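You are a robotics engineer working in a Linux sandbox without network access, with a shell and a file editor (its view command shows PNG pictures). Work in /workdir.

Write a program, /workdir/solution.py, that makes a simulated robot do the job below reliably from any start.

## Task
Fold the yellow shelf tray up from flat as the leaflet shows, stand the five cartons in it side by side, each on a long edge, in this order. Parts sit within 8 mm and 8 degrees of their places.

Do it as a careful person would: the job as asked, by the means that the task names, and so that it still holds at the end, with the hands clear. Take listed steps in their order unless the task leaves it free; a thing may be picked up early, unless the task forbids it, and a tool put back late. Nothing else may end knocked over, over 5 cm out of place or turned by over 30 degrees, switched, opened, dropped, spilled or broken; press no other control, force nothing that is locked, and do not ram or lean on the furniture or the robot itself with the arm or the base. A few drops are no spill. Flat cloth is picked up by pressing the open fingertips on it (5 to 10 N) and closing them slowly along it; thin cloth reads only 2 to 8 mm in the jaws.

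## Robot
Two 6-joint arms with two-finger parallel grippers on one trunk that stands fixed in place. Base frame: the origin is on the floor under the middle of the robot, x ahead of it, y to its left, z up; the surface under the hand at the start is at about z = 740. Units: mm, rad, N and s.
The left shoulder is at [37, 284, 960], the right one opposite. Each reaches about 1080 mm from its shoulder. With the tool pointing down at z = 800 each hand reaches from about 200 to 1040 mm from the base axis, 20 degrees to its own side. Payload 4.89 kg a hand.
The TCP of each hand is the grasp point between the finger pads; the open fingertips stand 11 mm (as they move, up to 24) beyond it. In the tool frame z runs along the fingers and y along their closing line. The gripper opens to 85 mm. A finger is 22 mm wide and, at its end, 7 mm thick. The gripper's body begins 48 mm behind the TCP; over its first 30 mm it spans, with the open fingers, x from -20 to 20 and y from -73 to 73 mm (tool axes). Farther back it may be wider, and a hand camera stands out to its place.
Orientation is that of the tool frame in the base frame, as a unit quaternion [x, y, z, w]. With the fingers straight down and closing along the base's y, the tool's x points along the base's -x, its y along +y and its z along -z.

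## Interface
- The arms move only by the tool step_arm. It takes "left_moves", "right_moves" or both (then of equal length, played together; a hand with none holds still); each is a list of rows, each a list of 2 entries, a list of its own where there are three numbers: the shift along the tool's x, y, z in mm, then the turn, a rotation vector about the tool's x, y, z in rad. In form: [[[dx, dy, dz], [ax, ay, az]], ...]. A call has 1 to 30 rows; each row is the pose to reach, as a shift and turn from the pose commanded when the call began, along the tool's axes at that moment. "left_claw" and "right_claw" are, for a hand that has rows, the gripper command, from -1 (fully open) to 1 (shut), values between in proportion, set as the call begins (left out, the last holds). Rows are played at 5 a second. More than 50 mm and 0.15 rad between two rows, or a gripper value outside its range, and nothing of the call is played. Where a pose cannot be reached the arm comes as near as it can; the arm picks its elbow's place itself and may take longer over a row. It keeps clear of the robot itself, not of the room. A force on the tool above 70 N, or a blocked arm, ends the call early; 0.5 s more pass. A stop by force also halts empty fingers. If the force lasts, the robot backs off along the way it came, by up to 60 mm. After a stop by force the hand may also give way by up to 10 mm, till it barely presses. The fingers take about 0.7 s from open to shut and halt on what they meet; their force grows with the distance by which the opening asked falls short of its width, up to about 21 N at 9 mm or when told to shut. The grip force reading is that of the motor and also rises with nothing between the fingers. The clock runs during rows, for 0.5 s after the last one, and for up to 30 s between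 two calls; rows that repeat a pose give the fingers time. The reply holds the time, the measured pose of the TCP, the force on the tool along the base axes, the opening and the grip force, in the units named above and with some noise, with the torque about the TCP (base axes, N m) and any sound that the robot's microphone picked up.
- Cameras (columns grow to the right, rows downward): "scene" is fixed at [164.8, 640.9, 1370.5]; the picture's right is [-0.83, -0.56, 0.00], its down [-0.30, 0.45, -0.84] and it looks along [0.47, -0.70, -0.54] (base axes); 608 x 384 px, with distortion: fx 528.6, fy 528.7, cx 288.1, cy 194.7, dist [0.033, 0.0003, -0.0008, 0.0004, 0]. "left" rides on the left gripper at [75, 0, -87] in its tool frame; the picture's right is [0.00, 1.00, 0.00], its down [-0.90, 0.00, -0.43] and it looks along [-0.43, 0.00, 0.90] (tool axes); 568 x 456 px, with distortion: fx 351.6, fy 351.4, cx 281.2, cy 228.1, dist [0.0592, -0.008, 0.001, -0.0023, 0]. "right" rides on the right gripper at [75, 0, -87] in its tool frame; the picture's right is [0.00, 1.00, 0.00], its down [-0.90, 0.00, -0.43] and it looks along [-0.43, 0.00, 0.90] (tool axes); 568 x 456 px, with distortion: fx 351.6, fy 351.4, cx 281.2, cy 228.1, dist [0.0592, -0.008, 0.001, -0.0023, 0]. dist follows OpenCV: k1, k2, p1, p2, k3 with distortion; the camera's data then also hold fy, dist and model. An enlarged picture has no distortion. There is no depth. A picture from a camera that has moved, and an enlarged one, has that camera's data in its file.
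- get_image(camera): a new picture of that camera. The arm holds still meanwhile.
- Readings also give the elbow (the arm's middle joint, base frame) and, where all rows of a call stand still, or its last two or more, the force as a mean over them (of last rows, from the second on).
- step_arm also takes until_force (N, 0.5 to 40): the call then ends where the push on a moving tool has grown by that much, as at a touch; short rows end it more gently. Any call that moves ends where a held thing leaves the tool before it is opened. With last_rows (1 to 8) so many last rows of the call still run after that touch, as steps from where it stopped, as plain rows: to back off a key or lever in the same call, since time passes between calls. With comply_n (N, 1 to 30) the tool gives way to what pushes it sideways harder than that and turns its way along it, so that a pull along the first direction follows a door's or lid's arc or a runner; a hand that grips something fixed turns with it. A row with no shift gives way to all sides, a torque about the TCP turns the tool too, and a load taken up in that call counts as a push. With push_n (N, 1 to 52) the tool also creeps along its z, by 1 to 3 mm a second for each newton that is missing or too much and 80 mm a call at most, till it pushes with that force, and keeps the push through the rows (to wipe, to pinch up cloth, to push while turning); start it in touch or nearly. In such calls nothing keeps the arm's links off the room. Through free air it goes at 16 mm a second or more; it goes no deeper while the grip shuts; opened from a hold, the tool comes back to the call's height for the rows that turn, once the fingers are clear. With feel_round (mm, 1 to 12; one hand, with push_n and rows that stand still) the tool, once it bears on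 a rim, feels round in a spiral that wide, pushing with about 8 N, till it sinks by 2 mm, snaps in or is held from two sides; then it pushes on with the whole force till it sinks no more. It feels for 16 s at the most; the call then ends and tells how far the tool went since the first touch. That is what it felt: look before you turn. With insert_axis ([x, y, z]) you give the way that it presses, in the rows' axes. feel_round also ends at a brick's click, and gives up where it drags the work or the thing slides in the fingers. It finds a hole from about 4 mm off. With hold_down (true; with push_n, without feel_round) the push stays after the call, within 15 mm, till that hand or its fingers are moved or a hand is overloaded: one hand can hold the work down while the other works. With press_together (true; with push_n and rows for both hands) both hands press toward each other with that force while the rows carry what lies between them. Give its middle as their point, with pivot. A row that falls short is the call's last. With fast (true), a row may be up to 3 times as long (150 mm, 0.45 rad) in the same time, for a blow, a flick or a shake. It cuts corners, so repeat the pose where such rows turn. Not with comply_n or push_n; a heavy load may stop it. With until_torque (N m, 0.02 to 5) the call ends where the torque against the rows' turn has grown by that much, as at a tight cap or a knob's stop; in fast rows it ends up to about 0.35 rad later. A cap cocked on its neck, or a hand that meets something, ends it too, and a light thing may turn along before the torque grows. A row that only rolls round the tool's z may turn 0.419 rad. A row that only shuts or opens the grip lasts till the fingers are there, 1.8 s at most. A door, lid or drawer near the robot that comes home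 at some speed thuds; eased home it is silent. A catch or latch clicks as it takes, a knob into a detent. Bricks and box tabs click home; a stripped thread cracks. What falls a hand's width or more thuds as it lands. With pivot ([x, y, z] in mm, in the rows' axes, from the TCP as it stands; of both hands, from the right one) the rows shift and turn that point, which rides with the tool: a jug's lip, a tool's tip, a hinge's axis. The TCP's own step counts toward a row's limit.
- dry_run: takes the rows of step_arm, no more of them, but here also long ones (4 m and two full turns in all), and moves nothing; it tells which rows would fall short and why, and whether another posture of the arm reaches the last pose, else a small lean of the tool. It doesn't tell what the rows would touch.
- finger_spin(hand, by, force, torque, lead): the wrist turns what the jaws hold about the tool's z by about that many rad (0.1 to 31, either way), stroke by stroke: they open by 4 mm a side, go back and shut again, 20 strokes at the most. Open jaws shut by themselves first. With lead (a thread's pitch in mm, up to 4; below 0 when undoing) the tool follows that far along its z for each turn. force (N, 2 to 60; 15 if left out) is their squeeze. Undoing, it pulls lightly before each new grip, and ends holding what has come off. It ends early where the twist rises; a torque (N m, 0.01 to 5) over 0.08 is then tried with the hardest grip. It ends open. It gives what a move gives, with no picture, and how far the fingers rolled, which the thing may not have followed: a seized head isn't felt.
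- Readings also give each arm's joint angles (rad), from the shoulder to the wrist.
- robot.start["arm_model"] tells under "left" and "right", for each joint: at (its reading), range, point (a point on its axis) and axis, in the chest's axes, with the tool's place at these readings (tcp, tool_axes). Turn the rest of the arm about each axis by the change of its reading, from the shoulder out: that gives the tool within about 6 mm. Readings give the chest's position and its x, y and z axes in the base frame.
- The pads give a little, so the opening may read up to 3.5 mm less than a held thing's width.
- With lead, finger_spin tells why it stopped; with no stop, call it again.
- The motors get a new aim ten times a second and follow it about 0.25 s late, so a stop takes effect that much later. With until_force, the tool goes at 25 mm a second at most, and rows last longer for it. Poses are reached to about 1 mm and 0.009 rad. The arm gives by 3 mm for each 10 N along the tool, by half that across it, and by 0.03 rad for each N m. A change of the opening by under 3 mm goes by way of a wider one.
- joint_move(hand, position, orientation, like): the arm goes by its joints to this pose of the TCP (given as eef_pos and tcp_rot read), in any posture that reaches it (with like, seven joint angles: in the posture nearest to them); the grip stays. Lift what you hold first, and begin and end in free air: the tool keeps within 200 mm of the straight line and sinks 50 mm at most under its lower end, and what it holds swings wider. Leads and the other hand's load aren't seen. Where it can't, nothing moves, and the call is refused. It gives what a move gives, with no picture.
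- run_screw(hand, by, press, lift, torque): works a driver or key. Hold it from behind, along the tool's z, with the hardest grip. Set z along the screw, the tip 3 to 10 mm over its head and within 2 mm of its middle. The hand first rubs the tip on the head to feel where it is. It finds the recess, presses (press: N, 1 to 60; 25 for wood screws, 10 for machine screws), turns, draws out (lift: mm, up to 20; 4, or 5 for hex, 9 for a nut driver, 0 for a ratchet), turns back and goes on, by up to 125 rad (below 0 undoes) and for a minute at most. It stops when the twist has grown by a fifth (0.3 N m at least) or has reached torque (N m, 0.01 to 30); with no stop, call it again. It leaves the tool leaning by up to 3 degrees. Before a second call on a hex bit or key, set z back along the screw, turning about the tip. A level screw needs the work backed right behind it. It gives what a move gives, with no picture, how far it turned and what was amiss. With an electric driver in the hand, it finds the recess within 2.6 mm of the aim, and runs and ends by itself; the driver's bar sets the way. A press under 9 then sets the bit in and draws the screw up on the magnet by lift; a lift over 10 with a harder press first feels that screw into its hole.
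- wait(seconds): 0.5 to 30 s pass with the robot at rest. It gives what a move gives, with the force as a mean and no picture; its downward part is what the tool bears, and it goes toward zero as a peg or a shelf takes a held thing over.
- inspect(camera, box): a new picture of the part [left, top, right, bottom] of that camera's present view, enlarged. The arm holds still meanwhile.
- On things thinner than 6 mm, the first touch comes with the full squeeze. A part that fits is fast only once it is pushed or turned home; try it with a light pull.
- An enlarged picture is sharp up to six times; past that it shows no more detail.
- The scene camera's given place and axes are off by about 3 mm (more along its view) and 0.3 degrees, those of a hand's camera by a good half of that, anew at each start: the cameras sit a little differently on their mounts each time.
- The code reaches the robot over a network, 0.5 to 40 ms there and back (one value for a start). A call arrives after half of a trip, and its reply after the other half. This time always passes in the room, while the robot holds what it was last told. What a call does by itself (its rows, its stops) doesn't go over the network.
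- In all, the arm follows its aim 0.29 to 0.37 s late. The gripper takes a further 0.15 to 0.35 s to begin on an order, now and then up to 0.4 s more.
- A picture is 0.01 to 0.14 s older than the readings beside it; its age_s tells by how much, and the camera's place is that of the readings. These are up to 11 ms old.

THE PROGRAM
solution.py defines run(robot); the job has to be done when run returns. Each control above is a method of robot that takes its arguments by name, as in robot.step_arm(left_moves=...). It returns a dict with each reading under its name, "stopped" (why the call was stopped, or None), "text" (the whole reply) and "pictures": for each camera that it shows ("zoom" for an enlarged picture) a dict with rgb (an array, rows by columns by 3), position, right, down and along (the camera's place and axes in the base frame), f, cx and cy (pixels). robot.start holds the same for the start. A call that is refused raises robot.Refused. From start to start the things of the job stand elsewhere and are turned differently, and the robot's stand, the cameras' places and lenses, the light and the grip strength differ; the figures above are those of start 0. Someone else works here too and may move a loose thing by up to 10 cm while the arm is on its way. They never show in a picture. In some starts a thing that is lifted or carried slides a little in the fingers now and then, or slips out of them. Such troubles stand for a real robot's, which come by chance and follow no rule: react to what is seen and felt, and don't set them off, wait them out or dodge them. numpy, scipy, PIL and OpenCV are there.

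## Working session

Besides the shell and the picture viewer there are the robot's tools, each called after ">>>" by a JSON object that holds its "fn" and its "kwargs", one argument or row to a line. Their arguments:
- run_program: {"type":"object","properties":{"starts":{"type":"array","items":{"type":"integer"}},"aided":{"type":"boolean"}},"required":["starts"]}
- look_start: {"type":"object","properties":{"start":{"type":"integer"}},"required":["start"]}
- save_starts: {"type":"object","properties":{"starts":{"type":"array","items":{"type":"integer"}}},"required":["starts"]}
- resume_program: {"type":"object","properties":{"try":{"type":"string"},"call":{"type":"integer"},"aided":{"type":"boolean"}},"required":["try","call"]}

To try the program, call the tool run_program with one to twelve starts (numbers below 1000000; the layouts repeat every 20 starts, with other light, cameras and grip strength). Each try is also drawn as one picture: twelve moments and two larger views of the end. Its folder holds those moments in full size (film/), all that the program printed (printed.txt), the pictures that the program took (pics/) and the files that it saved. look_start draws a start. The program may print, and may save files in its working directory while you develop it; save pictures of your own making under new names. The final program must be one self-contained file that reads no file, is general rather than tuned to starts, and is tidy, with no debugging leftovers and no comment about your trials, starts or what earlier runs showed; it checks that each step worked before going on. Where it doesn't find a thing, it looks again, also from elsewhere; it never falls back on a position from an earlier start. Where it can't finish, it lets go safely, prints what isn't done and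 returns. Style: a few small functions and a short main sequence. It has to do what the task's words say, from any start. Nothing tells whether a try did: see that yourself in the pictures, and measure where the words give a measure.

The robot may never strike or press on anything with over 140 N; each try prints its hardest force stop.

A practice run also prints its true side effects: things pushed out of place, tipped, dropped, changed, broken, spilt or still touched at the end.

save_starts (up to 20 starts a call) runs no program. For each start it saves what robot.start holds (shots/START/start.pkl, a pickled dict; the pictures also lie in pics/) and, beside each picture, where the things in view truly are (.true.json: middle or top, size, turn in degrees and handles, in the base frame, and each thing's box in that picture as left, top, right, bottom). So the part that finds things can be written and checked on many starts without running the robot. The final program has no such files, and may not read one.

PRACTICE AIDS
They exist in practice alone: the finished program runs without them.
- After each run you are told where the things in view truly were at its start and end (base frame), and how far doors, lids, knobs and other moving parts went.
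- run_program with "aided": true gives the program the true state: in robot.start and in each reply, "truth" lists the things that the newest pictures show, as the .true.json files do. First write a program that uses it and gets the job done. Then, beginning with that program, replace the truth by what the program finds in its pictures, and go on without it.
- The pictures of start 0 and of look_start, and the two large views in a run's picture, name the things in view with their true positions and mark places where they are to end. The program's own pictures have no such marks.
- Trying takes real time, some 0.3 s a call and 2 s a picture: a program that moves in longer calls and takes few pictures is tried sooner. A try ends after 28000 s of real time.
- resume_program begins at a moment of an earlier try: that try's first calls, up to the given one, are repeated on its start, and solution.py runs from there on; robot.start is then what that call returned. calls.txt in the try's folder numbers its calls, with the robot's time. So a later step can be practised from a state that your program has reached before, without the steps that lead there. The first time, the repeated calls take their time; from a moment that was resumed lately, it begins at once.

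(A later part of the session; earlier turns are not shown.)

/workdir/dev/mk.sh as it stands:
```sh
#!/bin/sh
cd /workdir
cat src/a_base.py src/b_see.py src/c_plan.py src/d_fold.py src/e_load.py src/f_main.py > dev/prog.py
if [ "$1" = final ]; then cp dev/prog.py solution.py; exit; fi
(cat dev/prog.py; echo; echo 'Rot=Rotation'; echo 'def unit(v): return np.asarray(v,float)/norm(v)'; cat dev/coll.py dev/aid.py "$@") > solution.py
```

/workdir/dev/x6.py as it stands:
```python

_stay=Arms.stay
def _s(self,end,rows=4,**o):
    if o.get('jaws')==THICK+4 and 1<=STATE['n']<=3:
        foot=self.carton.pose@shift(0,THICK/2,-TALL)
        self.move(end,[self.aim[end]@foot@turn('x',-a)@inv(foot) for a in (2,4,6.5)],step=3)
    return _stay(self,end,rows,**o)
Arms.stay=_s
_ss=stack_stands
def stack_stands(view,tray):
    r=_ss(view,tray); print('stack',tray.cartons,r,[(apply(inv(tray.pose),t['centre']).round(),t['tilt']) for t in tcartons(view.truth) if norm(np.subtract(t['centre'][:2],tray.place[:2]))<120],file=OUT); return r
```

```bash
cd /workdir; dev/mk.sh dev/x6.py; python -c "import ast;ast.parse(open('solution.py').read())"; cat dev/aid.py; cat dev/coll.py | head -60; cat dev/ld.py
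```

```text
# ================= development wrapper (not part of the final program)
import pickle, sys, copy
np.set_printoptions(suppress=True, precision=1)
LOG=[]; TR={}; STATE={}; OUT=open('dev.txt','w',buffering=1)
_print=print
def print(*a,file=None):
    _print(*a,file=OUT)
    if file is None: _print(*a)
_view=Arms.view
def _v(self,end):
    v=_view(self,end); v.truth=self.reply.get('truth'); p=dict(self.reply['pictures'][HAND[end]]); p['rgb']=cv2.imencode('.png',p['rgb'])[1]
    f=sys._getframe(1); label=f.f_code.co_name; g=f; tray=None
    while g and tray is None: tray=g.f_locals.get('tray'); g=g.f_back
    LOG.append(dict(label=label,up=f.f_back.f_code.co_name,end=end,pic=p,tool=self.measured(end),jaws=self.opening(end),truth=v.truth,tray=copy.deepcopy(tray.__dict__) if tray else None,clock=self.reply['clock']))
    return v
Arms.view=_v
def tparts(T): return {''.join(w[0] for w in t['name'].replace('yellow shelf tray','').split()) or 'b':t for t in T or [] if 'shelf' in t['name']}
def tplace(T):
    P=tparts(T)
    if 'b' not in P: return None
    b=P['b']; yaw=b['yaw']%180
    if 'low' in P and 'row' in P:
        d=np.subtract(P['low']['centre'],P['row']['centre']); yaw=(yaw+np.clip((np.degrees(np.arctan2(d[1],d[0]))%180)-yaw,-.5,.5))
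    return np.array([*b['centre'][:2],yaw])
def tangles(T): return ' '.join(f"{k}={t['now']:.0f}" for k,t in sorted(tparts(T).items()) if abs(t.get('now',0))>3)
def tcartons(T): return [t for t in T or [] if t['name']=='sealed battery carton']
_find_tray=find_tray
def find_tray(arms,tray):
    v=_find_tray(arms,tray); t=tplace(v.truth); STATE['n']=tray.cartons
    print(f"{arms.reply['clock']:.0f} tray",tray.place,'err',tray.place-t if t is not None else '','walls',np.array(list(tray.walls.values())),'ends',np.ravel(list(tray.ends.values())).round(),'ears',[int(x) for x in tray.ears.values()],'clicks',arms.clicks,'|',tangles(v.truth),file=OUT)
    return v
TRACE=open('trace.txt','w',buffering=1)
_move=Arms.move
def _m(self,end,waypoints,jaws=None,step=40,slack=15,**o):
    global WORST
    P=subdivide(self.aim[end],waypoints,step); M=self.robot.start.get('arm_model',ARM_MODEL); q=self.reply[HAND[end]+'_joint angles']; O=self.measured(-end)
    oh=hand_spheres(O[:3,3],O[:3,:3],self.opening(-end)); oa=arm_spheres(M[HAND[-end]],self.reply[HAND[-end]+'_joint angles']); g=a=999
    for T in P[::-2][::-1]:
        q,_=arm_ik(M[HAND[end]],T[:3,3],T[:3,:3],q); h=hand_spheres(T[:3,3],T[:3,:3],max(self.opening(end),jaws or 0)); m=arm_spheres(M[HAND[end]],q)
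        g=min(g,gap(h,oh)); a=min(a,gap(np.vstack([h,m]),oa),gap(m,oh))
    f=sys._getframe(1); names=[]
    while f and len(names)<4: names.append(f.f_code.co_name); f=f.f_back
    if min(g,a)<12: print('CLOSE hand/arm',round(g),round(a),names,file=OUT)
    if g<0: raise RuntimeError('hands would meet')
    try: r=_move(self,end,waypoints,jaws,step,slack,**o)
    except Trouble:
        print('FAILED MOVE',names,self.reply[HAND[end]+'_eef_pos'],self.reply[HAND[end]+'_wrist_force'],self.opening(end),'goal',P[-1][:3,3],[l for l in self.reply['text'].split('\n') if not l.startswith(('left_','right_','chest','clock'))],file=OUT); raise
    TRACE.write(f"{self.reply['clock']:.0f} {HAND[end]} {'/'.join(n for n in names if n not in ('stay','nudge','_m'))} p={np.round(self.measured(end)[:3,3]-[0,0,740],1)} f={self.reply[HAND[end]+'_wrist_force']} w={self.opening(end)} c={self.clicks} g={self.reply[HAND[end]+'_grasp_force']} ow={self.opening(-end)}\n")
    for l in self.reply['text'].split('\n'):
        if not l.startswith(('left_','right_','chest','clock','left joints','right joints','stopped in','stops so','heard: click')): print('NOTE',l[:200],names[:2])
    if self.reply['stopped'] and 'touch_down' not in names: print('STOP',self.reply['stopped'][:90],names[:2],file=OUT)
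    return r
Arms.move=_m
_run=run
def run(robot):
    try: _run(robot)
    finally: pickle.dump(LOG,open('log.pkl','wb'))

_upd=Held.update
def _u(self,view):
    _upd(self,view); d=inv(self.gripped)@self.pose; txt=''; T=view.tool@self.pose
    if view.truth and tcartons(view.truth):
        c=apply(T,[0,0,-TALL/2]); t=min(tcartons(view.truth),key=lambda t:norm(t['centre']-c)); txt=f"true-est {(t['centre']-c)@T[:3,:3]} tilt {t['tilt']} vs {np.degrees(np.arccos(T[2,2])):.1f}"
    print('  held',(GRIP@self.gripped)[:2,3],'slid',d[:3,3],'pitch',round(np.degrees(np.arcsin(d[0,2])),1),round(float(np.sum(self.top_print(view,self.pose,1)*self.prints[1])),2),txt,file=OUT)
Held.update=_u
_sight=sight
def sight(arms,tray,end):
    p=tray.place; h=_sight(arms,tray,end); t=tplace(LOG[-1]['truth'])
    print(f"{arms.reply['clock']:.0f} sight",tray.cartons,'moved',tray.place-p,'err',tray.place-t if t is not None else '',file=OUT)
    return h
from scipy.spatial.distance import cdist as _cdist
def _seg(a,b,r,step=None):
    a,b=np.array(a,float),np.array(b,float); n=max(2,int(np.linalg.norm(b-a)/(step or r*.7))+2)
    return np.c_[np.linspace(a,b,n),np.full(n,r)]
_G={}
def grip_spheres(w):
    w=int(round(min(max(w,0),85)/5)*5)
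    if w in _G: return _G[w]
    a=np.arcsin((w/2-5.7)/57.5); Fp=np.array([13.2+57.5*np.sin(a),-77.5+57.5*np.cos(a)]); Cp=Fp+[18,-6.5]
    d=np.radians(40)-a; K=np.array([30.6+31.5*np.cos(d)+3.76*np.sin(d),-83.5+31.5*np.sin(d)-3.76*np.cos(d)])
    tip=Fp[1]+44.3; S=[]
    for s in (1,-1):
        for x in (-7.5,0,7.5):
            S.append(_seg((x,s*(w/2+3.5),tip-3.5),(x,s*(w/2+3.5),tip-36),3.7,4))
            S.append(_seg((x*.6,s*(w/2+9),tip-10),(x*.6,s*(w/2+9),tip-40),4.2,4))
            for A,B in ((Fp,Cp),(Cp,K),(K,(30.6,-83.5))): S.append(_seg((x,s*A[0],A[1]),(x,s*B[0],B[1]),6.5,6))
            S.append(_seg((x*1.75,s*Fp[0],Fp[1]),(x*1.75,s*13.2,-77.5),6.5,6))
        S.append(_seg((0,s*10,-62),(0,s*30,-95),13))
        S.append(_seg((-44,s*7,-94),(-44,s*7,-110),13))
    S+= [_seg((0,0,-130),(0,0,-200),39,12),np.array([[81,0,-99,20.]]),_seg((40,0,-122),(70,0,-108),7)]
    S+= [np.array([[27*np.cos(t),27*np.sin(t),-113,12] for t in np.arange(0,6.28,.5)])]
    _G[w]=np.vstack(S); return _G[w]
def arm_fk(M,q):
    T=np.eye(4); P=[];A=[]
    for i in range(7):
        p=T[:3,:3]@M['point'][i]+T[:3,3]; a=T[:3,:3]@M['axis'][i]; P.append(p);A.append(a)
        if i==2: continue
        R=Rot.from_rotvec(a*(q[i]-M['at'][i])).as_matrix(); D=np.eye(4); D[:3,:3]=R; D[:3,3]=p-R@p; T=D@T
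    o=np.array([0,0,960.])
    return np.array(P)+o,np.array(A),T[:3,:3]@M['tcp']+T[:3,3]+o,T[:3,:3]@np.array(M['tool_axes']).T
def arm_ik(M,p,R,q):
    q=np.array(q,float)
    for it in range(40):
        P,A,t,Q=arm_fk(M,q); e=np.r_[p-t,300*Rot.from_matrix(R@Q.T).as_rotvec()]
        if np.linalg.norm(e)<.5: break
        J=np.vstack([np.cross(A,t-P).T,300*A.T]); dq=np.linalg.solve(J.T@J+25*np.eye(7),J.T@e); q+=dq*min(1,.4/np.abs(dq).max())
    return q,np.linalg.norm(e)
def arm_spheres(M,q):
    P,A,t,Q=arm_fk(M,q); z=Q[:,2]; w2=t-242*z; n=unit(P[5]-P[4]); m=unit(w2-P[5])
    return np.vstack([_seg(P[1],P[3]+n*138,60),_seg(P[3]+n*138,P[3],60),_seg(P[3],P[4],44),_seg(P[4]-n*18,P[5],42),_seg(P[5]-m*18,w2,42),_seg(w2-z*18,w2+z*50,42)])
def hand_spheres(p,R,w):
    G=grip_spheres(w); return np.c_[G[:,:3]@R.T+p,G[:,3]]
def gap(A,B): return (_cdist(A[:,:3],B[:,:3])-A[:,3:]-B[:,3]).min()
def guard(b,paths,claws):
    M=b.r.start['arm_model'] if 'arm_model' in b.r.start else ARM_MODEL
    q={h:b.last[h+'_joint angles'] for h in M}; worst=(1e9,)
    for i in range(len(next(iter(paths.values())))):
        S={}
        for h in M:
            p,R=paths[h][i] if h in paths else b.cmd[h]
            q[h],_=arm_ik(M[h],p,R,q[h])
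            w=(1-claws[h])*42.5 if h in claws else b.last[h+'_grip_width']
            S[h]=(hand_spheres(p,R,w),arm_spheres(M[h],q[h]))
        g=gap(S['left'][0],S['right'][0]); a=min(gap(np.vstack(S['left']),S['right'][1]),gap(S['left'][1],S['right'][0]))
        worst=min(worst,(min(g,a),round(g),round(a),i))
    if worst[0]<12: print('CLOSE hand/arm/row',worst[1:])
    if worst[0]<2: raise RuntimeError('hands would meet')
ARM_MODEL={'left': {'at': [0.17052, 0.1857, 0.0, 1.65894, 1.84464, 1.5708, 0.17052], 'range': [[-2.96706, 2.96706], [-1.65806, 1.95477], [0.0, 0.0], [0.03491, 2.86234], [-1.15192, 4.76475], [-2.96706, 2.96706], [-3.05433, 3.05433]], 'point': [[60.0, 420.0, 0.0], [36.6, 284.0, 0.0], [36.6, 284.0, 0.0], [136.2, 399.8, 417.7], [508.1, 335.8, 311.7], [486.5, 210.6, 311.7], [585.1, 193.6, 211.7]], 'axis': [[0.0, 0.0, -1.0], [0.1696, 0.9855, 0.0], [0.0, 0.0, 0.0], [0.1696, 0.9855, 0.0], [-0.1696, -0.9855, 0.0], [0.9855, -0.1696, 0.0], [0.0, 0.0001, 1.0]], 'slides': [False, False, False, False, False, False, False], 'tcp': [585.1, 193.6, 69.6], 'tool_axes': [[-1.0, 0.0, 0.0], [0.0, 1.0, -0.0001], [0.0, -0.0001, -1.0]]}, 'right': {'at': [0.12915, -0.02967, 0.0, 1.76418, 1.73451, 1.5708, 0.12915], 'range': [[-2.96706, 2.96706], [-1.65806, 1.95477], [0.0, 0.0], [0.03491, 2.86234], [-1.15192, 4.76475], [-2.96706, 2.96706], [-3.05433, 3.05433]], 'point': [[60.0, -420.0, 0.0], [42.2, -283.2, 0.0], [42.2, -283.2, 0.0], [46.6, -414.7, 424.8], [430.1, -364.9, 360.9], [413.8, -239.0, 360.9], [512.9, -226.1, 260.9]], 'axis': [[0.0, 0.0, 1.0], [-0.1287, 0.9917, 0.0], [0.0, 0.0, 0.0], [-0.1287, 0.9917, 0.0], [0.1287, -0.9917, 0.0], [-0.9917, -0.1287, 0.0], [0.0, 0.0001, -1.0]], 'slides': [False, False, False, False, False, False, False], 'tcp': [512.9, -226.1, 118.9],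 'tool_axes': [[-1.0, 0.0, 0.0], [0.0, 1.0, 0.0001], [0.0, 0.0001, -1.0]]}}
import sys,pickle,numpy as np,cv2,time,glob
sys.path.insert(0,'/workdir/dev')
from prog import *
np.set_printoptions(suppress=True,precision=1,linewidth=160)
def load(run,start='*'):
    p=glob.glob(f'/workdir/runs/{run:03d}_start{start}')[0]
    return pickle.load(open(p+'/log.pkl','rb'))
def rgb(e): return cv2.imdecode(e['pic']['rgb'],1)
def mkview(e):
    p=dict(e['pic']); p['rgb']=rgb(e); return View(p,e['tool'],e['jaws'])
def mktray(e):
    t=Tray(); t.__dict__.update(pickle.loads(pickle.dumps(e['tray']))); return t
def tparts(T): return {''.join(w[0] for w in t['name'].replace('yellow shelf tray','').split()) or 'b':t for t in T or [] if 'shelf' in t['name']}
def tcartons(T): return [t for t in T or [] if t['name']=='sealed battery carton']
def sheet(ims,cols=3,w=500,name='/workdir/dev/o.png'):
    ims=[cv2.resize(np.uint8(np.clip(i,0,255)),(w,int(w*i.shape[0]/i.shape[1])),interpolation=cv2.INTER_AREA) for i in ims]
    ims=[i if i.ndim==3 else np.dstack([i]*3) for i in ims]
    h=max(i.shape[0] for i in ims); ims=[np.pad(i,((0,h-i.shape[0]),(0,0),(0,0))) for i in ims]
    while len(ims)%cols: ims.append(ims[0]*0)
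    cv2.imwrite(name,cv2.vconcat([cv2.hconcat(ims[i:i+cols]) for i in range(0,len(ims),cols)])[...,::-1])
```

>>> {"fn": "run_program", "kwargs": {
  "starts": [59,79],
  "aided": true
}}

```text
start 59: the program ran to its end; ended at 999 s after 484 calls; force stops 0; side effects: none; picture: runs/055_start59/film.png
truly, at the start (base frame, mm): yellow shelf tray middle [615.0, -15.0, 741.0], turned 114.0 degrees; sealed battery carton middle [634.0, 376.0, 800.0], turned 35.0 degrees; sealed battery carton middle [666.0, 330.0, 800.0], turned 35.0 degrees; sealed battery carton middle [698.0, 285.0, 800.0], turned 35.0 degrees; sealed battery carton middle [519.0, -304.0, 800.0], turned 13.0 degrees; sealed battery carton middle [531.0, -358.0, 800.0], turned 13.0 degrees; yellow shelf tray left inner wall middle [693.0, -189.0, 741.0], turned to -0.0 degrees (shut 90.0, open 0.0); yellow shelf tray left wall top middle [682.0, -163.0, 741.0], turned to -0.0 degrees (shut 90.0, open 0.0); yellow shelf tray left back ear middle [596.0, -166.0, 741.0], turned to 0.0 degrees (shut 90.0, open 0.0); yellow shelf tray left outer wall middle [670.0, -137.0, 741.0], turned to 0.0 degrees (shut 90.0, open 0.0); yellow shelf tray left front ear middle [740.0, -101.0, 741.0], turned to -0.0 degrees (shut 90.0, open 0.0); carton comb middle [525.0, -331.0, 755.0], turned -77.0 degrees; carton comb middle [666.0, 330.0, 755.0], turned -55.0 degrees; yellow shelf tray right inner wall middle [536.0, 158.0, 741.0], turned to -0.0 degrees (shut 90.0, open 0.0); yellow shelf tray back wall middle [541.0, -49.0, 741.0], turned to -0.0 degrees (shut 90.0, open 0.0); yellow shelf tray right wall top middle [548.0, 132.0, 741.0], turned to -0.0 degrees (shut 90.0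, open 0.0)
truly, at the end (base frame, mm): yellow shelf tray middle [752.0, -15.0, 741.0], turned 90.0 degrees; sealed battery carton middle [634.0, 376.0, 800.0], turned 35.0 degrees; sealed battery carton middle [734.0, -15.0, 781.0], turned -90.0 degrees; sealed battery carton middle [794.0, -15.0, 797.0], turned -90.0 degrees; sealed battery carton middle [519.0, -304.0, 800.0], turned 13.0 degrees; sealed battery carton middle [531.0, -358.0, 800.0], turned 13.0 degrees; carton comb middle [666.0, 330.0, 755.0], turned -55.0 degrees; carton comb middle [525.0, -331.0, 755.0], turned -77.0 degrees; yellow shelf tray right wall top middle [752.0, 90.0, 793.0], turned to 88.2 degrees (shut 90.0, open 0.0)
truly, parts that move: yellow shelf tray left inner wall turns from 90 (shut) to 0 (open) degrees: -0 at the start, -0 to 105 on the way, 91.9 at the end; yellow shelf tray left wall top turns from 90 (shut) to 0 (open) degrees: -0 at the start, -0 to 103.3 on the way, 88.3 at the end; yellow shelf tray left back ear turns from 90 (shut) to 0 (open) degrees: 0 at the start, -34.4 to 155.3 on the way, 89.5 at the end; yellow shelf tray left outer wall turns from 90 (shut) to 0 (open) degrees: 0 at the start, 0 to 91 on the way, 89.5 at the end; yellow shelf tray left front ear turns from 90 (shut) to 0 (open) degrees: -0 at the start, -57.5 to 149.1 on the way, 89.5 at the end; yellow shelf tray right inner wall turns from 90 (shut) to 0 (open) degrees: -0 at the start, -0 to 103.1 on the way, 91 at the end; yellow shelf tray back wall turns from 90 (shut) to 0 (open) degrees: -0 at the start, -0 to 151.4 on the way, 89.6 at the end; yellow shelf tray right wall top turns from 90 (shut) to 0 (open) degrees: -0 at the start, -0 to 103.9 on the way, 88.2 at the end
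Trouble: the cartons do not stand side by side in the tray.
Trouble: the cartons do not stand side by side in the tray.
Trouble: the cartons do not stand side by side in the tray.
Trouble: the cartons do not stand side by side in the tray.
Trouble: the cartons do not stand side by side in the tray.
Trouble: the cartons do not stand side by side in the tray.
Not done: carton 2, carton 3, carton 4, carton 5.

start 79: the program ran to its end; ended at 1114 s after 520 calls; force stops 0; side effects: none; picture: runs/055_start79/film.png
truly, at the start (base frame, mm): yellow shelf tray middle [615.0, -15.0, 741.0], turned 114.0 degrees; sealed battery carton middle [634.0, 376.0, 800.0], turned 35.0 degrees; sealed battery carton middle [666.0, 330.0, 800.0], turned 35.0 degrees; sealed battery carton middle [698.0, 285.0, 800.0], turned 35.0 degrees; sealed battery carton middle [519.0, -304.0, 800.0], turned 13.0 degrees; sealed battery carton middle [531.0, -358.0, 800.0], turned 13.0 degrees; carton comb middle [525.0, -331.0, 755.0], turned -77.0 degrees; carton comb middle [666.0, 330.0, 755.0], turned -55.0 degrees; yellow shelf tray left back ear middle [596.0, -166.0, 741.0], turned to 0.0 degrees (shut 90.0, open 0.0); yellow shelf tray left inner wall middle [693.0, -189.0, 741.0], turned to -0.0 degrees (shut 90.0, open 0.0); yellow shelf tray right front ear middle [634.0, 135.0, 741.0], turned to 0.0 degrees (shut 90.0, open 0.0); yellow shelf tray left wall top middle [682.0, -163.0, 741.0], turned to -0.0 degrees (shut 90.0, open 0.0); yellow shelf tray right inner wall middle [536.0, 158.0, 741.0], turned to -0.0 degrees (shut 90.0, open 0.0); yellow shelf tray left outer wall middle [670.0, -137.0, 741.0], turned to 0.0 degrees (shut 90.0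, open 0.0); yellow shelf tray right wall top middle [548.0, 132.0, 741.0], turned to -0.0 degrees (shut 90.0, open 0.0); yellow shelf tray right outer wall middle [559.0, 107.0, 741.0], turned to 0.0 degrees (shut 90.0, open 0.0)
truly, at the end (base frame, mm): yellow shelf tray middle [719.0, -16.0, 741.0], turned 90.0 degrees; sealed battery carton middle [634.0, 376.0, 800.0], turned 35.0 degrees; sealed battery carton middle [702.0, -15.0, 781.0], turned -90.0 degrees; sealed battery carton middle [763.0, -17.0, 796.0], turned -90.0 degrees; sealed battery carton middle [519.0, -304.0, 800.0], turned 13.0 degrees; sealed battery carton middle [531.0, -358.0, 800.0], turned 13.0 degrees; carton comb middle [525.0, -331.0, 755.0], turned -77.0 degrees; carton comb middle [666.0, 330.0, 755.0], turned -55.0 degrees; yellow shelf tray right wall top middle [720.0, 89.0, 793.0], turned to 88.3 degrees (shut 90.0, open 0.0); yellow shelf tray left wall top middle [718.0, -122.0, 793.0], turned to 87.9 degrees (shut 90.0, open 0.0); yellow shelf tray right outer wall middle [720.0, 92.0, 767.0], turned to 89.5 degrees (shut 90.0, open 0.0)
truly, parts that move: yellow shelf tray left back ear turns from 90 (shut) to 0 (open) degrees: 0 at the start, -27.7 to 162.6 on the way, 89.6 at the end; yellow shelf tray left inner wall turns from 90 (shut) to 0 (open) degrees: -0 at the start, -0 to 104.9 on the way, 92.3 at the end; yellow shelf tray right front ear turns from 90 (shut) to 0 (open) degrees: 0 at the start, -55.6 to 146.5 on the way, 89.5 at the end; yellow shelf tray left wall top turns from 90 (shut) to 0 (open) degrees: -0 at the start, -0 to 103.3 on the way, 87.9 at the end; yellow shelf tray right inner wall turns from 90 (shut) to 0 (open) degrees: -0 at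 the start, -0 to 102.9 on the way, 90.9 at the end; yellow shelf tray left outer wall turns from 90 (shut) to 0 (open) degrees: 0 at the start, 0 to 90.7 on the way, 89.5 at the end; yellow shelf tray right wall top turns from 90 (shut) to 0 (open) degrees: -0 at the start, -0 to 103.2 on the way, 88.3 at the end; yellow shelf tray right outer wall turns from 90 (shut) to 0 (open) degrees: 0 at the start, -0.1 to 91 on the way, 89.5 at the end
Trouble: the carton did not go down into the tray.
Trouble: the carton did not go down into the tray.
Trouble: the cartons do not stand side by side in the tray.
Trouble: the cartons do not stand side by side in the tray.
Trouble: the cartons do not stand side by side in the tray.
Trouble: the cartons do not stand side by side in the tray.
Trouble: the cartons do not stand side by side in the tray.
Trouble: the cartons do not stand side by side in the tray.
Not done: carton 2, carton 3, carton 4, carton 5.
```

```bash
cd /workdir; tail -30 runs/055_start59/dev.txt | cut -c1-260; grep -n straighten runs/055_start59/trace.txt | head -12; echo; tail -30 runs/055_start79/dev.txt | cut -c1-260
```

```text
753 tray [721.1 -17.2  89.6] err [-2.9 -1.2  0.4] walls [90 90] ends [ 90 180  90 180] ears [95, 92, 90, 85] clicks 4 | bw=90 fw=91 lbe=90 liw=92 low=90 lwt=88 rbe=90 riw=91 row=90 rwt=88
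stack 1 True [(array([  2., -44.,  56.]), 0)]
  held [ 0.5 -0.2] slid [-0.6  0.6 -0.4] pitch -0.1 0.99 true-est [ 1.1 -0.3 -0.2] tilt 0 vs 0.2
781 sight 1 moved [ 4.2  0.5 -0.5] err [ 1.3 -0.7  0.1]
  held [ 0.5 -0.2] slid [-0.9  0.2 -0.3] pitch -0.0 0.99 true-est [0.9 0.4 0.2] tilt 7 vs 6.8
  held [ 0.5 -0.2] slid [-1.   0.6 -0.2] pitch -0.1 0.99 true-est [0.9 0.2 0.2] tilt 7 vs 7.1
818 tray [725.6 -17.2  89.5] err [-3.4 -1.2  0.3] walls [90 90] ends [ 90 180  90 180] ears [95, 92, 90, 85] clicks 4 | bw=90 fw=91 lbe=90 liw=92 low=90 lwt=88 rbe=90 riw=91 row=90 rwt=88
stack 2 False [(array([ 1., 26., 45.]), 51), (array([  2., -45.,  56.]), 0)]
Trouble: the cartons do not stand side by side in the tray.
831 tray [725.6 -17.2  89.5] err [-3.4 -1.2  0.3] walls [90 90] ends [ 90 180  90 180] ears [95, 92, 90, 85] clicks 4 | bw=90 fw=91 lbe=90 liw=92 low=90 lwt=88 rbe=90 riw=91 row=90 rwt=88
853 tray [729.6 -16.7  90.5] err [-3.4 -0.7  0.2] walls [90 90] ends [ 90 180  90 180] ears [95, 92, 90, 85] clicks 4 | bw=90 fw=91 lbe=90 liw=92 low=90 lwt=88 rbe=90 riw=91 row=90 rwt=88
stack 2 False [(array([ 1., 15., 41.]), 56), (array([  0., -46.,  57.]), 0)]
Trouble: the cartons do not stand side by side in the tray.
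865 tray [729.6 -17.   90.1] err [-3.4 -1.  -0.2] walls [90 90] ends [ 90 180  90 180] ears [95, 92, 90, 85] clicks 4 | bw=90 fw=91 lbe=90 liw=92 low=90 lwt=88 rbe=90 riw=91 row=90 rwt=88
886 tray [733.6 -17.   91.7] err [-3.4 -1.   0.4] walls [90 90] ends [ 90 180  90 180] ears [95, 92, 90, 85] clicks 4 | bw=90 fw=91 lbe=90 liw=92 low=90 lwt=88 rbe=90 riw=91 row=90 rwt=88
stack 2 False [(array([ 0., 15., 41.]), 56), (array([  1., -46.,  57.]), 0)]
Trouble: the cartons do not stand side by side in the tray.
898 tray [733.6 -17.   91.4] err [-3.4 -1.   0.1] walls [90 90] ends [ 90 180  90 180] ears [95, 92, 90, 85] clicks 4 | bw=90 fw=91 lbe=90 liw=92 low=90 lwt=88 rbe=90 riw=91 row=90 rwt=88
920 tray [733.6 -17.   91.4] err [-3.4 -1.   0.1] walls [90 90] ends [ 90 180  90 180] ears [95, 92, 90, 85] clicks 4 | bw=90 fw=91 lbe=90 liw=92 low=90 lwt=88 rbe=90 riw=91 row=90 rwt=88
stack 2 False [(array([ 0., 15., 41.]), 56), (array([  1., -46.,  57.]), 0)]
Trouble: the cartons do not stand side by side in the tray.
932 tray [734.1 -17.5  91.8] err [-2.9 -1.5  0.5] walls [90 90] ends [ 90 180  90 180] ears [95, 92, 90, 85] clicks 4 | bw=90 fw=91 lbe=90 liw=92 low=90 lwt=88 rbe=90 riw=91 row=90 rwt=88
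956 tray [747.3 -16.5  89.9] err [-4.7 -1.5 -0.1] walls [90 90] ends [ 90 180  90 180] ears [95, 92, 90, 85] clicks 4 | bw=90 fw=91 lbe=90 liw=92 low=90 lwt=88 rbe=90 riw=91 row=90 rwt=88
stack 2 False [(array([ 1., 13., 41.]), 56), (array([  2., -47.,  57.]), 1)]
Trouble: the cartons do not stand side by side in the tray.
969 tray [747.3 -16.5  89.7] err [-4.7 -1.5 -0.3] walls [90 90] ends [ 90 180  90 180] ears [95, 92, 90, 85] clicks 4 | bw=90 fw=91 lbe=90 liw=92 low=90 lwt=88 rbe=90 riw=91 row=90 rwt=88
991 tray [746.8 -17.   90.5] err [-5.2 -2.   0.5] walls [90 90] ends [ 90 180  90 180] ears [95, 92, 90, 85] clicks 4 | bw=90 fw=91 lbe=90 liw=92 low=90 lwt=88 rbe=90 riw=91 row=90 rwt=88
stack 2 False [(array([ 2., 13., 41.]), 56), (array([  2., -47.,  57.]), 1)]
Trouble: the cartons do not stand side by side in the tray.
Not done: carton 2, carton 3, carton 4, carton 5.
256:835 right travel/take_station/straighten/load_carton p=[624.4 -14.7 153.8] f=[0.0, -0.6, 0.8] w=0.0 c=4 g=19.0 ow=85.2
257:839 right take_station/straighten/load_carton/persist p=[624.5 -16.7  84. ] f=[-0.6, -0.1, 0.4] w=0.0 c=4 g=18.6 ow=85.2
258:846 right straighten/load_carton/persist/run p=[723.9 -17.3 119.3] f=[-0.2, -0.4, -0.2] w=0.0 c=4 g=18.2 ow=85.2
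259:847 right straighten/load_carton/persist p=[715.7 -16.9 118.6] f=[0.3, -0.3, 0.4] w=0.0 c=4 g=19.0 ow=85.2
267:870 right travel/take_station/straighten/load_carton p=[627.7 -17.4 154.4] f=[-0.6, -0.7, 0.1] w=0.0 c=4 g=18.9 ow=85.2
268:873 right take_station/straighten/load_carton/persist p=[628.7 -16.5  84. ] f=[-0.3, -0.4, -0.7] w=0.0 c=4 g=18.7 ow=85.2
269:880 right straighten/load_carton/persist/run p=[727.5 -16.2 119.2] f=[0.2, -0.5, -0.4] w=0.0 c=4 g=18.3 ow=85.2
270:881 right straighten/load_carton/persist p=[720.3 -16.1 119.3] f=[-0.1, 0.0, 0.2] w=0.0 c=4 g=18.9 ow=85.2
278:903 right travel/take_station/straighten/load_carton p=[632.1 -19.9 154.6] f=[1.0, 0.0, 0.0] w=0.0 c=4 g=18.0 ow=85.2
279:906 right take_station/straighten/load_carton/persist p=[632.7 -19.2  84. ] f=[0.2, 0.0, 0.0] w=0.0 c=4 g=18.4 ow=85.2
280:913 right straighten/load_carton/persist/run p=[732.  -16.6 118.8] f=[0.4, 0.2, 0.7] w=0.0 c=4 g=18.8 ow=85.2
281:914 right straighten/load_carton/persist p=[723.9 -17.6 119. ] f=[-0.8, 0.4, -1.2] w=0.0 c=4 g=18.7 ow=85.2

864 tray [712.5 -15.4  89.8] err [-4.5  0.6  0.1] walls [90 90] ends [ 90 180  90 180] ears [92, 87, 94, 86] clicks 4 | bw=90 fw=90 lbe=90 liw=92 low=90 lwt=88 rbe=90 riw=91 row=90 rwt=88
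stack 1 True [(array([ -1., -46.,  56.]), 0)]
  held [-0.5  1. ] slid [1.  0.8 0.2] pitch -0.0 0.99 true-est [-0.7 -2.   0.5] tilt 0 vs 0.2
892 sight 1 moved [0.5 1.2 0. ] err [-4.   1.9 -0.2]
  held [-0.5  1. ] slid [1.3 0.5 0.1] pitch 0.0 0.98 true-est [-0.7 -0.9  0.4] tilt 7 vs 7.2
  held [-0.5  1. ] slid [1.3 0.6 0.1] pitch -0.1 0.98 true-est [-0.9 -1.2 -0.2] tilt 7 vs 7.1
933 tray [714.  -14.9  89.3] err [-4.   1.1 -0.2] walls [90 90] ends [ 90 180  90 180] ears [92, 87, 94, 86] clicks 4 | bw=90 fw=90 lbe=90 liw=92 low=90 lwt=88 rbe=90 riw=91 row=90 rwt=88
stack 2 False [(array([-0., 24., 44.]), 51), (array([ -2., -47.,  56.]), 0)]
Trouble: the cartons do not stand side by side in the tray.
945 tray [714.  -15.9  89.7] err [-4.   0.1  0.2] walls [90 90] ends [ 90 180  90 180] ears [92, 87, 94, 86] clicks 4 | bw=90 fw=90 lbe=90 liw=92 low=90 lwt=88 rbe=90 riw=91 row=90 rwt=88
967 tray [714.  -14.9  89.7] err [-4.   1.1  0.2] walls [90 90] ends [ 90 180  90 180] ears [92, 87, 94, 86] clicks 4 | bw=90 fw=90 lbe=90 liw=92 low=90 lwt=88 rbe=90 riw=91 row=90 rwt=88
stack 2 False [(array([-0., 14., 41.]), 56), (array([ -2., -47.,  56.]), 0)]
Trouble: the cartons do not stand side by side in the tray.
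980 tray [714.2 -14.9  89.7] err [-3.8  1.1  0.2] walls [90 90] ends [ 90 180  90 180] ears [92, 87, 94, 86] clicks 4 | bw=90 fw=90 lbe=90 liw=92 low=90 lwt=88 rbe=90 riw=91 row=90 rwt=88
1002 tray [714.2 -14.9  89.3] err [-3.8  1.1 -0.2] walls [90 90] ends [ 90 180  90 180] ears [92, 87, 94, 86] clicks 4 | bw=90 fw=90 lbe=90 liw=92 low=90 lwt=88 rbe=90 riw=91 row=90 rwt=88
stack 2 False [(array([-0., 14., 41.]), 56), (array([ -2., -47.,  56.]), 0)]
Trouble: the cartons do not stand side by side in the tray.
1014 tray [714.7 -14.9  89.1] err [-3.3  1.1 -0.4] walls [90 90] ends [ 90 180  90 180] ears [92, 87, 94, 86] clicks 4 | bw=90 fw=90 lbe=90 liw=92 low=90 lwt=88 rbe=90 riw=91 row=90 rwt=88
1036 tray [715.7 -15.4  89.6] err [-3.3  0.6  0.1] walls [90 90] ends [ 90 180  90 180] ears [92, 87, 94, 86] clicks 4 | bw=90 fw=90 lbe=90 liw=92 low=90 lwt=88 rbe=90 riw=91 row=90 rwt=88
stack 2 False [(array([ 0., 14., 41.]), 56), (array([ -1., -47.,  56.]), 0)]
Trouble: the cartons do not stand side by side in the tray.
1050 tray [715.2 -15.1  90. ] err [-3.8  0.9  0.5] walls [90 90] ends [ 90 180  90 180] ears [92, 87, 94, 86] clicks 4 | bw=90 fw=90 lbe=90 liw=92 low=90 lwt=88 rbe=90 riw=91 row=90 rwt=88
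1072 tray [715.7 -15.6  90.2] err [-3.3  0.4  0.7] walls [90 90] ends [ 90 180  90 180] ears [92, 87, 94, 86] clicks 4 | bw=90 fw=90 lbe=90 liw=92 low=90 lwt=88 rbe=90 riw=91 row=90 rwt=88
stack 2 False [(array([ 1., 14., 41.]), 56), (array([ -2., -47.,  56.]), 0)]
Trouble: the cartons do not stand side by side in the tray.
1084 tray [716.  -15.4  89.7] err [-3.   0.6  0.2] walls [90 90] ends [ 90 180  90 180] ears [92, 87, 94, 86] clicks 4 | bw=90 fw=90 lbe=90 liw=92 low=90 lwt=88 rbe=90 riw=91 row=90 rwt=88
1106 tray [716.  -15.1  89.7] err [-3.   0.9  0.2] walls [90 90] ends [ 90 180  90 180] ears [92, 87, 94, 86] clicks 4 | bw=90 fw=90 lbe=90 liw=92 low=90 lwt=88 rbe=90 riw=91 row=90 rwt=88
stack 2 False [(array([ 0., 14., 41.]), 56), (array([ -2., -47.,  56.]), 0)]
Trouble: the cartons do not stand side by side in the tray.
Not done: carton 2, carton 3, carton 4, carton 5.
```

View /workdir/runs/055_start59/film.png

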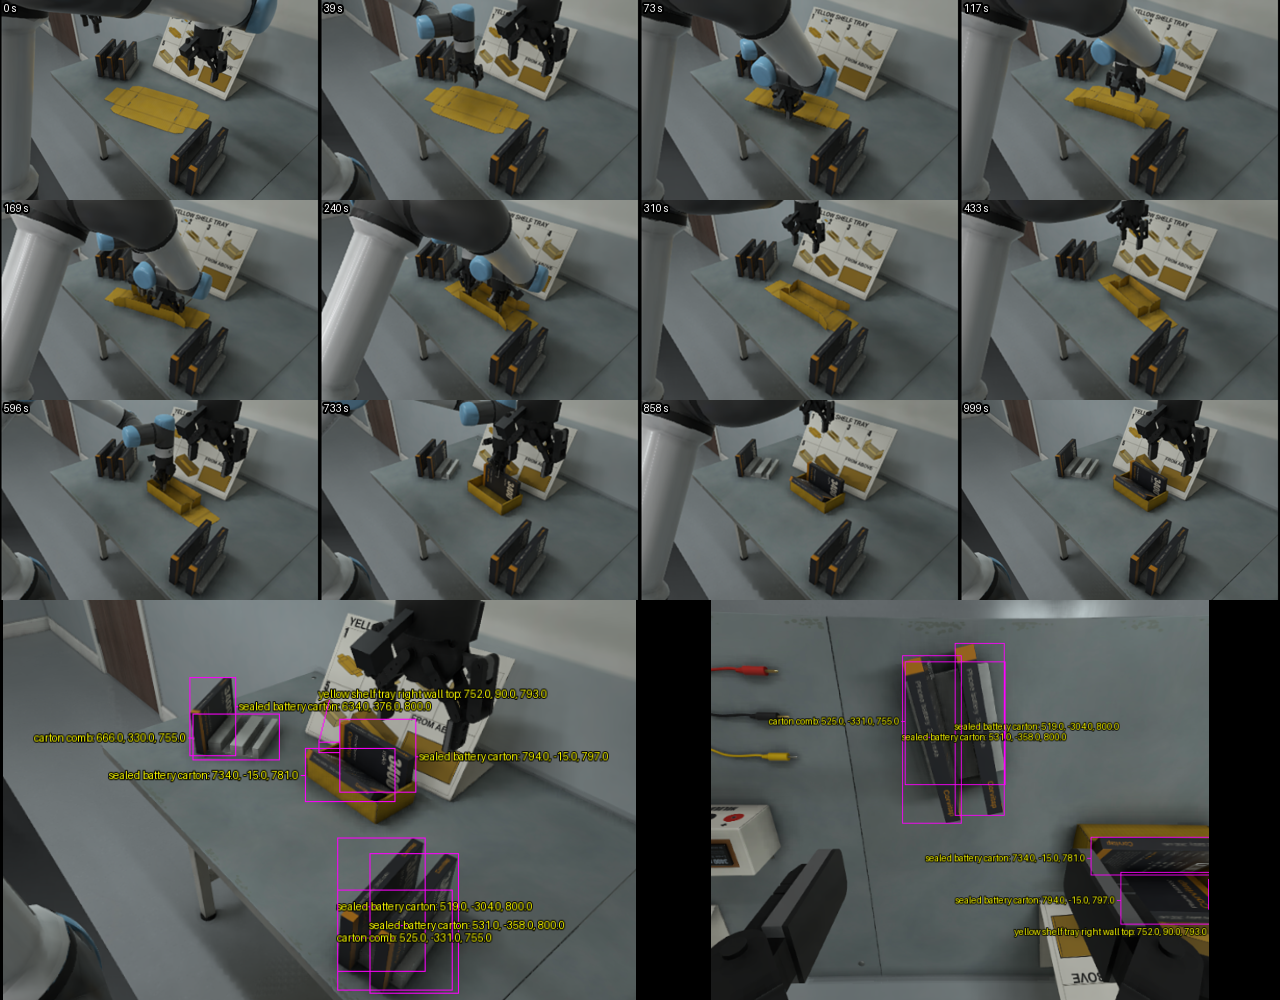

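```bash
cd /workdir; grep -v "^stack" runs/055_start79/dev.txt | cut -c1-200 | head -48; grep -n "stand_carton" runs/055_start79/trace.txt | head -24 | cut -c1-200
```

```text
14 tray [611.7 -15.1 114.4] err [-3.3 -0.1 -0. ] walls [0. 0.] ends [0. 0. 0. 0.] ears [0, 0, 0, 0] clicks 0 | 
CLOSE hand/arm 9 47 ['fold_wall', 'raise_wall', 'persist', 'run']
105 tray [614.2 -15.1 114.6] err [-2.8 -0.1 -0.1] walls [90.  0.] ends [0. 0. 0. 0.] ears [-12, 0, -12, 0] clicks 0 | bw=89 lbe=-13 rbe=-13
184 tray [614.2 -14.1 115.2] err [-2.8  0.9  0.1] walls [90.5 91.5] ends [0. 0. 0. 0.] ears [-12, -30, -12, -27] clicks 0 | bw=89 fw=93 lbe=-13 lfe=-30 rbe=-13 rfe=-30
220 tray [661.  -34.6  95.8] err [-3.   1.4  0. ] walls [91.  91.5] ends [0. 0. 0. 0.] ears [-15, -30, -12, -27] clicks 0 | bw=89 fw=93 lbe=-13 lfe=-29 rbe=-13 rfe=-29
STOP stopped in row 10 (left hand): the force on the tool changed by as much as was asked; the  ['square_walls', 'fold_ears']
317 tray [662.7 -34.4  96.2] err [-3.3  1.6  0. ] walls [89.5 90.8] ends [0. 0. 0. 0.] ears [94, 87, -12, -27] clicks 0 | bw=88 fw=92 lbe=-13 lfe=-29 rbe=94 rfe=87
352 tray [698.5 -24.4  84.2] err [-3.5  1.6 -0. ] walls [91.  90.8] ends [0. 0. 0. 0.] ears [92, 86, -12, -27] clicks 0 | bw=89 fw=92 lbe=-13 lfe=-27 rbe=94 rfe=87
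STOP stopped in row 9 (right hand): the force on the tool changed by as much as was asked; the  ['square_walls', 'fold_ears']
448 tray [701.  -25.9  83.7] err [-2.   1.1 -0.1] walls [88.5 91.5] ends [0. 0. 0. 0.] ears [92, 87, 96, 87] clicks 0 | bw=88 fw=92 lbe=97 lfe=88 rbe=93 rfe=87
563 tray [702.  -25.4  84.1] err [-3.   1.6 -0.2] walls [89.  88.5] ends [ 88. 180.   0.   0.] ears [92, 87, 95, 88] clicks 2 | bw=87 fw=90 lbe=97 lfe=88 rbe=90 rfe=90 riw=92 row=90 rwt=89
600 tray [708.2 -15.1  90.2] err [-2.8  1.9 -0. ] walls [91.5 88.5] ends [ 90. 180.   0.   0.] ears [92, 87, 94, 86] clicks 2 | bw=90 fw=90 lbe=97 lfe=88 rbe=90 rfe=90 riw=92 row=90 rwt=89
709 tray [710.7 -14.9  89.6] err [-3.3  2.1  0.1] walls [92.  88.5] ends [ 90. 180.  88. 180.] ears [92, 87, 94, 86] clicks 4 | bw=90 fw=90 lbe=90 liw=92 low=90 lwt=88 rbe=90 riw=91 row=90 rwt=88
  held [-1.1  1.6] slid [ 0.9  0.6 -0. ] pitch 0.1 0.98 true-est [-0.6 -3.  -0.1] tilt 1 vs 0.2
740 sight 0 moved [0.5 0.5 0. ] err [-2.8  2.6 -0.4]
  held [-1.1  1.6] slid [ 1.1  0.4 -0.2] pitch 0.0 0.99 true-est [-0.3 -2.9 -0.2] tilt 2 vs 0.2
STOP stopped in row 6 (left hand): the force on the tool changed by as much as was asked; the c ['stand_carton', 'load_carton']
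  held [-1.1  1.6] slid [ 1.3 -0.  -0.3] pitch -0.4 0.98 true-est [-0.9 -2.  -0.1] tilt 1 vs 0.8
Trouble: the carton did not go down into the tray.
774 tray [710.7 -15.4  89.6] err [-3.3  0.6  0.1] walls [90 90] ends [ 90 180  90 180] ears [92, 87, 94, 86] clicks 4 | bw=90 fw=90 lbe=90 liw=92 low=90 lwt=88 rbe=90 riw=91 row=90 rwt=88
  held [-1.1  1.6] slid [ 1.3  0.3 -0.2] pitch -0.4 0.98 true-est [-0.5 -2.2  0.5] tilt 0 vs 0.3
782 sight 0 moved [1.  1.5 0.2] err [-2.3  2.1 -0.2]
  held [-1.1  1.6] slid [ 1.2  0.2 -0.3] pitch -0.3 0.98 true-est [-0.5 -1.6  0.7] tilt 0 vs 0.4
STOP stopped in row 5 (left hand): the force on the tool changed by as much as was asked; the c ['stand_carton', 'load_carton']
  held [-1.1  1.6] slid [ 1.1  0.5 -0.2] pitch -0.4 0.98 true-est [-0.8 -2.5  0.4] tilt 1 vs 0.4
Trouble: the carton did not go down into the tray.
815 tray [711.  -14.9  89.8] err [-3.   1.1  0.3] walls [90 90] ends [ 90 180  90 180] ears [92, 87, 94, 86] clicks 4 | bw=90 fw=90 lbe=90 liw=92 low=90 lwt=88 rbe=90 riw=91 row=90 rwt=88
  held [-1.1  1.6] slid [ 1.1  0.5 -0.4] pitch -0.5 0.98 true-est [-0.3 -1.8  0.7] tilt 0 vs 0.1
824 sight 0 moved [0. 1. 0.] err [-3.   2.1 -0.2]
  held [-1.1  1.6] slid [ 1.1  0.1 -0.4] pitch -0.5 0.98 true-est [-1.  -1.5  0.8] tilt 1 vs 0.5
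  held [-1.1  1.6] slid [ 1.2 -0.1 -0.3] pitch -0.5 0.98 true-est [-1.  -1.7  0.6] tilt 0 vs 0.4
864 tray [712.5 -15.4  89.8] err [-4.5  0.6  0.1] walls [90 90] ends [ 90 180  90 180] ears [92, 87, 94, 86] clicks 4 | bw=90 fw=90 lbe=90 liw=92 low=90 lwt=88 rbe=90 riw=91 row=90 rwt=88
  held [-0.5  1. ] slid [1.  0.8 0.2] pitch -0.0 0.99 true-est [-0.7 -2.   0.5] tilt 0 vs 0.2
892 sight 1 moved [0.5 1.2 0. ] err [-4.   1.9 -0.2]
  held [-0.5  1. ] slid [1.3 0.5 0.1] pitch 0.0 0.98 true-est [-0.7 -0.9  0.4] tilt 7 vs 7.2
  held [-0.5  1. ] slid [1.3 0.6 0.1] pitch -0.1 0.98 true-est [-0.9 -1.2 -0.2] tilt 7 vs 7.1
933 tray [714.  -14.9  89.3] err [-4.   1.1 -0.2] walls [90 90] ends [ 90 180  90 180] ears [92, 87, 94, 86] clicks 4 | bw=90 fw=90 lbe=90 liw=92 low=90 lwt=88 rbe=90 riw=91 row=90 rwt=88
Trouble: the cartons do not stand side by side in the tray.
945 tray [714.  -15.9  89.7] err [-4.   0.1  0.2] walls [90 90] ends [ 90 180  90 180] ears [92, 87, 94, 86] clicks 4 | bw=90 fw=90 lbe=90 liw=92 low=90 lwt=88 rbe=90 riw=91 row=90 rwt=88
967 tray [714.  -14.9  89.7] err [-4.   1.1  0.2] walls [90 90] ends [ 90 180  90 180] ears [92, 87, 94, 86] clicks 4 | bw=90 fw=90 lbe=90 liw=92 low=90 lwt=88 rbe=90 riw=91 row=90 rwt=88
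Trouble: the cartons do not stand side by side in the tray.
980 tray [714.2 -14.9  89.7] err [-3.8  1.1  0.2] walls [90 90] ends [ 90 180  90 180] ears [92, 87, 94, 86] clicks 4 | bw=90 fw=90 lbe=90 liw=92 low=90 lwt=88 rbe=90 riw=91 row=90 rwt=88
1002 tray [714.2 -14.9  89.3] err [-3.8  1.1 -0.2] walls [90 90] ends [ 90 180  90 180] ears [92, 87, 94, 86] clicks 4 | bw=90 fw=90 lbe=90 liw=92 low=90 lwt=88 rbe=90 riw=91 row=90 rwt=88
Trouble: the cartons do not stand side by side in the tray.
1014 tray [714.7 -14.9  89.1] err [-3.3  1.1 -0.4] walls [90 90] ends [ 90 180  90 180] ears [92, 87, 94, 86] clicks 4 | bw=90 fw=90 lbe=90 liw=92 low=90 lwt=88 rbe=90 riw=91 row=90 rwt=88
1036 tray [715.7 -15.4  89.6] err [-3.3  0.6  0.1] walls [90 90] ends [ 90 180  90 180] ears [92, 87, 94, 86] clicks 4 | bw=90 fw=90 lbe=90 liw=92 low=90 lwt=88 rbe=90 riw=91 row=90 rwt=88
Trouble: the cartons do not stand side by side in the tray.
1050 tray [715.2 -15.1  90. ] err [-3.8  0.9  0.5] walls [90 90] ends [ 90 180  90 180] ears [92, 87, 94, 86] clicks 4 | bw=90 fw=90 lbe=90 liw=92 low=90 lwt=88 rbe=90 riw=91 row=90 rwt=88
222:734 left travel/sight/sight/stand_carton p=[691.9 276.9 247.2] f=[-1.2, 0.5, -0.7] w=20.8 c=4 g=29.4 ow=85.1
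223:738 left travel/sight/sight/stand_carton p=[589.4  25.9 249.7] f=[-0.8, 0.0, -1.1] w=20.8 c=4 g=28.6 ow=85.1
224:746 left stand_carton/load_carton/persist/run p=[745.1  -3.2 249.4] f=[0.1, -1.0, -0.9] w=20.8 c=4 g=28.9 ow=85.1
225:750 left stand_carton/load_carton/persist/run p=[746.1  -3.1 179. ] f=[0.6, -0.3, -0.5] w=20.8 c=4 g=28.3 ow=85.1
226:756 left stand_carton/load_carton/persist/run p=[746.4  -3.  164.8] f=[0.2, -1.2, -1.6] w=20.2 c=4 g=28.9 ow=85.1
234:781 left travel/sight/sight/stand_carton p=[589.   24.5 250. ] f=[0.3, 0.5, -0.3] w=20.2 c=4 g=28.9 ow=85.1
235:788 left stand_carton/load_carton/persist/run p=[746.2  -1.1 247.2] f=[-0.7, 0.3, -0.6] w=20.2 c=4 g=28.9 ow=85.1
236:791 left stand_carton/load_carton/persist/run p=[746.5  -0.7 178.2] f=[-0.3, -0.4, 0.4] w=20.2 c=4 g=28.6 ow=85.1
237:797 left stand_carton/load_carton/persist/run p=[747.   -0.6 166.4] f=[0.7, -1.0, 1.0] w=20.2 c=4 g=29.0 ow=85.1
245:823 left travel/sight/sight/stand_carton p=[587.5  25.2 248.1] f=[-0.1, -0.6, -1.4] w=20.2 c=4 g=28.9 ow=85.1
246:830 left stand_carton/load_carton/persist/run p=[747.5  -6.  250.3] f=[-0.7, -0.3, -1.3] w=20.2 c=4 g=28.8 ow=85.1
247:833 left stand_carton/load_carton/persist/run p=[747.8  -6.  181. ] f=[-0.3, -0.3, -0.9] w=20.2 c=4 g=29.0 ow=85.1
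248:843 left stand_carton/load_carton/persist/run p=[746.   -6.3 116.1] f=[0.0, 0.4, -0.9] w=20.2 c=4 g=29.0 ow=85.1
249:850 left stand_carton/load_carton/persist p=[760.4  -6.2 116.1] f=[0.1, 0.2, -0.6] w=20.2 c=4 g=28.6 ow=85.1
250:851 left stand_carton/load_carton/persist p=[758.1  -6.1 117.2] f=[0.5, -0.1, -0.3] w=20.2 c=4 g=28.9 ow=85.1
251:854 left _s/stand_carton/load_carton p=[758.1  -6.2 117.1] f=[0.5, -0.8, 0.4] w=24.9 c=4 g=0.0 ow=85.1
252:856 left stand_carton/load_carton/persist/run p=[758.9  -5.9 167.4] f=[-0.4, -0.1, -0.1] w=24.9 c=4 g=0.0 ow=85.1
261:886 left travel/sight/sight/stand_carton p=[657.1 325.2 248.9] f=[0.8, 0.4, -2.0] w=20.3 c=4 g=28.7 ow=85.1
262:891 left travel/sight/sight/stand_carton p=[587.   25.5 247.7] f=[0.0, -0.3, -1.2] w=20.3 c=4 g=29.1 ow=85.1
263:898 left stand_carton/load_carton/persist/run p=[715.   -6.1 250.1] f=[0.3, 0.0, -1.5] w=20.3 c=4 g=28.6 ow=85.1
264:902 left stand_carton/load_carton/persist/run p=[714.3  -5.4 181.9] f=[-0.4, 0.3, -1.1] w=20.3 c=4 g=28.5 ow=85.1
265:911 left stand_carton/load_carton/persist/run p=[714.2  -4.8 117.3] f=[-0.3, 0.6, 0.3] w=20.3 c=4 g=29.2 ow=85.1
266:918 left stand_carton/load_carton/persist p=[727.5  -4.4 116.2] f=[-1.6, 0.8, -1.0] w=20.3 c=4 g=28.4 ow=85.1
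267:919 left stand_carton/load_carton/persist p=[725.3  -4.5 115.9] f=[-0.7, 0.9, -0.7] w=20.3 c=4 g=28.5 ow=85.1
```

```bash
cd /workdir; grep -l "slipped" runs/*/dev.txt; for f in $(grep -l "slipped" runs/*/dev.txt); do echo $f; grep -B1 -A1 "slipped" $f | cut -c1-420; done; echo; for d in runs/0[45]*; do [ -f $d/dev.txt ] && echo $d $(grep "held" $d/dev.txt | sed 's/.*pitch //' | awk '{a=$1<0?-$1:$1; if(a>m)m=a} END{print NR, m}'); done | column -c 200
```

```text
runs/045_start54/dev.txt
runs/046_start54/dev.txt
runs/045_start54/dev.txt
FAILED MOVE ['carry_tray', 'make_room', 'raise_wall', 'persist'] [597.4, -12.9, 819.4] [-0.3, 0.5, -0.2] 0.0 goal [600.5 -12.8 819. ] ["right joints allow a turn about the tool's z of: [4.189, -1.92]"]
Trouble: the tray slipped out of the right hand.
160 tray [663.2 -13.5  77.3] err [ 0.2  0.5 -0.2] walls [85.5  0. ] ends [0. 0. 0. 0.] ears [-30, 0, -27, 0] clicks 0 | fw=85 lfe=-27 rfe=-27
runs/046_start54/dev.txt
FAILED MOVE ['nudge', 'pick_carton', 'load_carton', 'persist'] [629.8, -354.3, 896.4] [0.3, -0.1, 0.5] 0.0 goal [ 630.9 -354.6  896. ] ["right joints allow a turn about the tool's z of: [3.142, -2.793]"]
Trouble: the carton slipped out of the right hand.
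923 tray [732.3  47.9  88.8] err [-2.7 -0.1 -0.1] walls [90 90] ends [ 90 180  90 180] ears [94, 91, 86, 86] clicks 4 | bw=91 fw=90 lfe=90 liw=92 low=90 lwt=88 rfe=90 riw=93 row=90 rwt=88
bash: column: command not found
```

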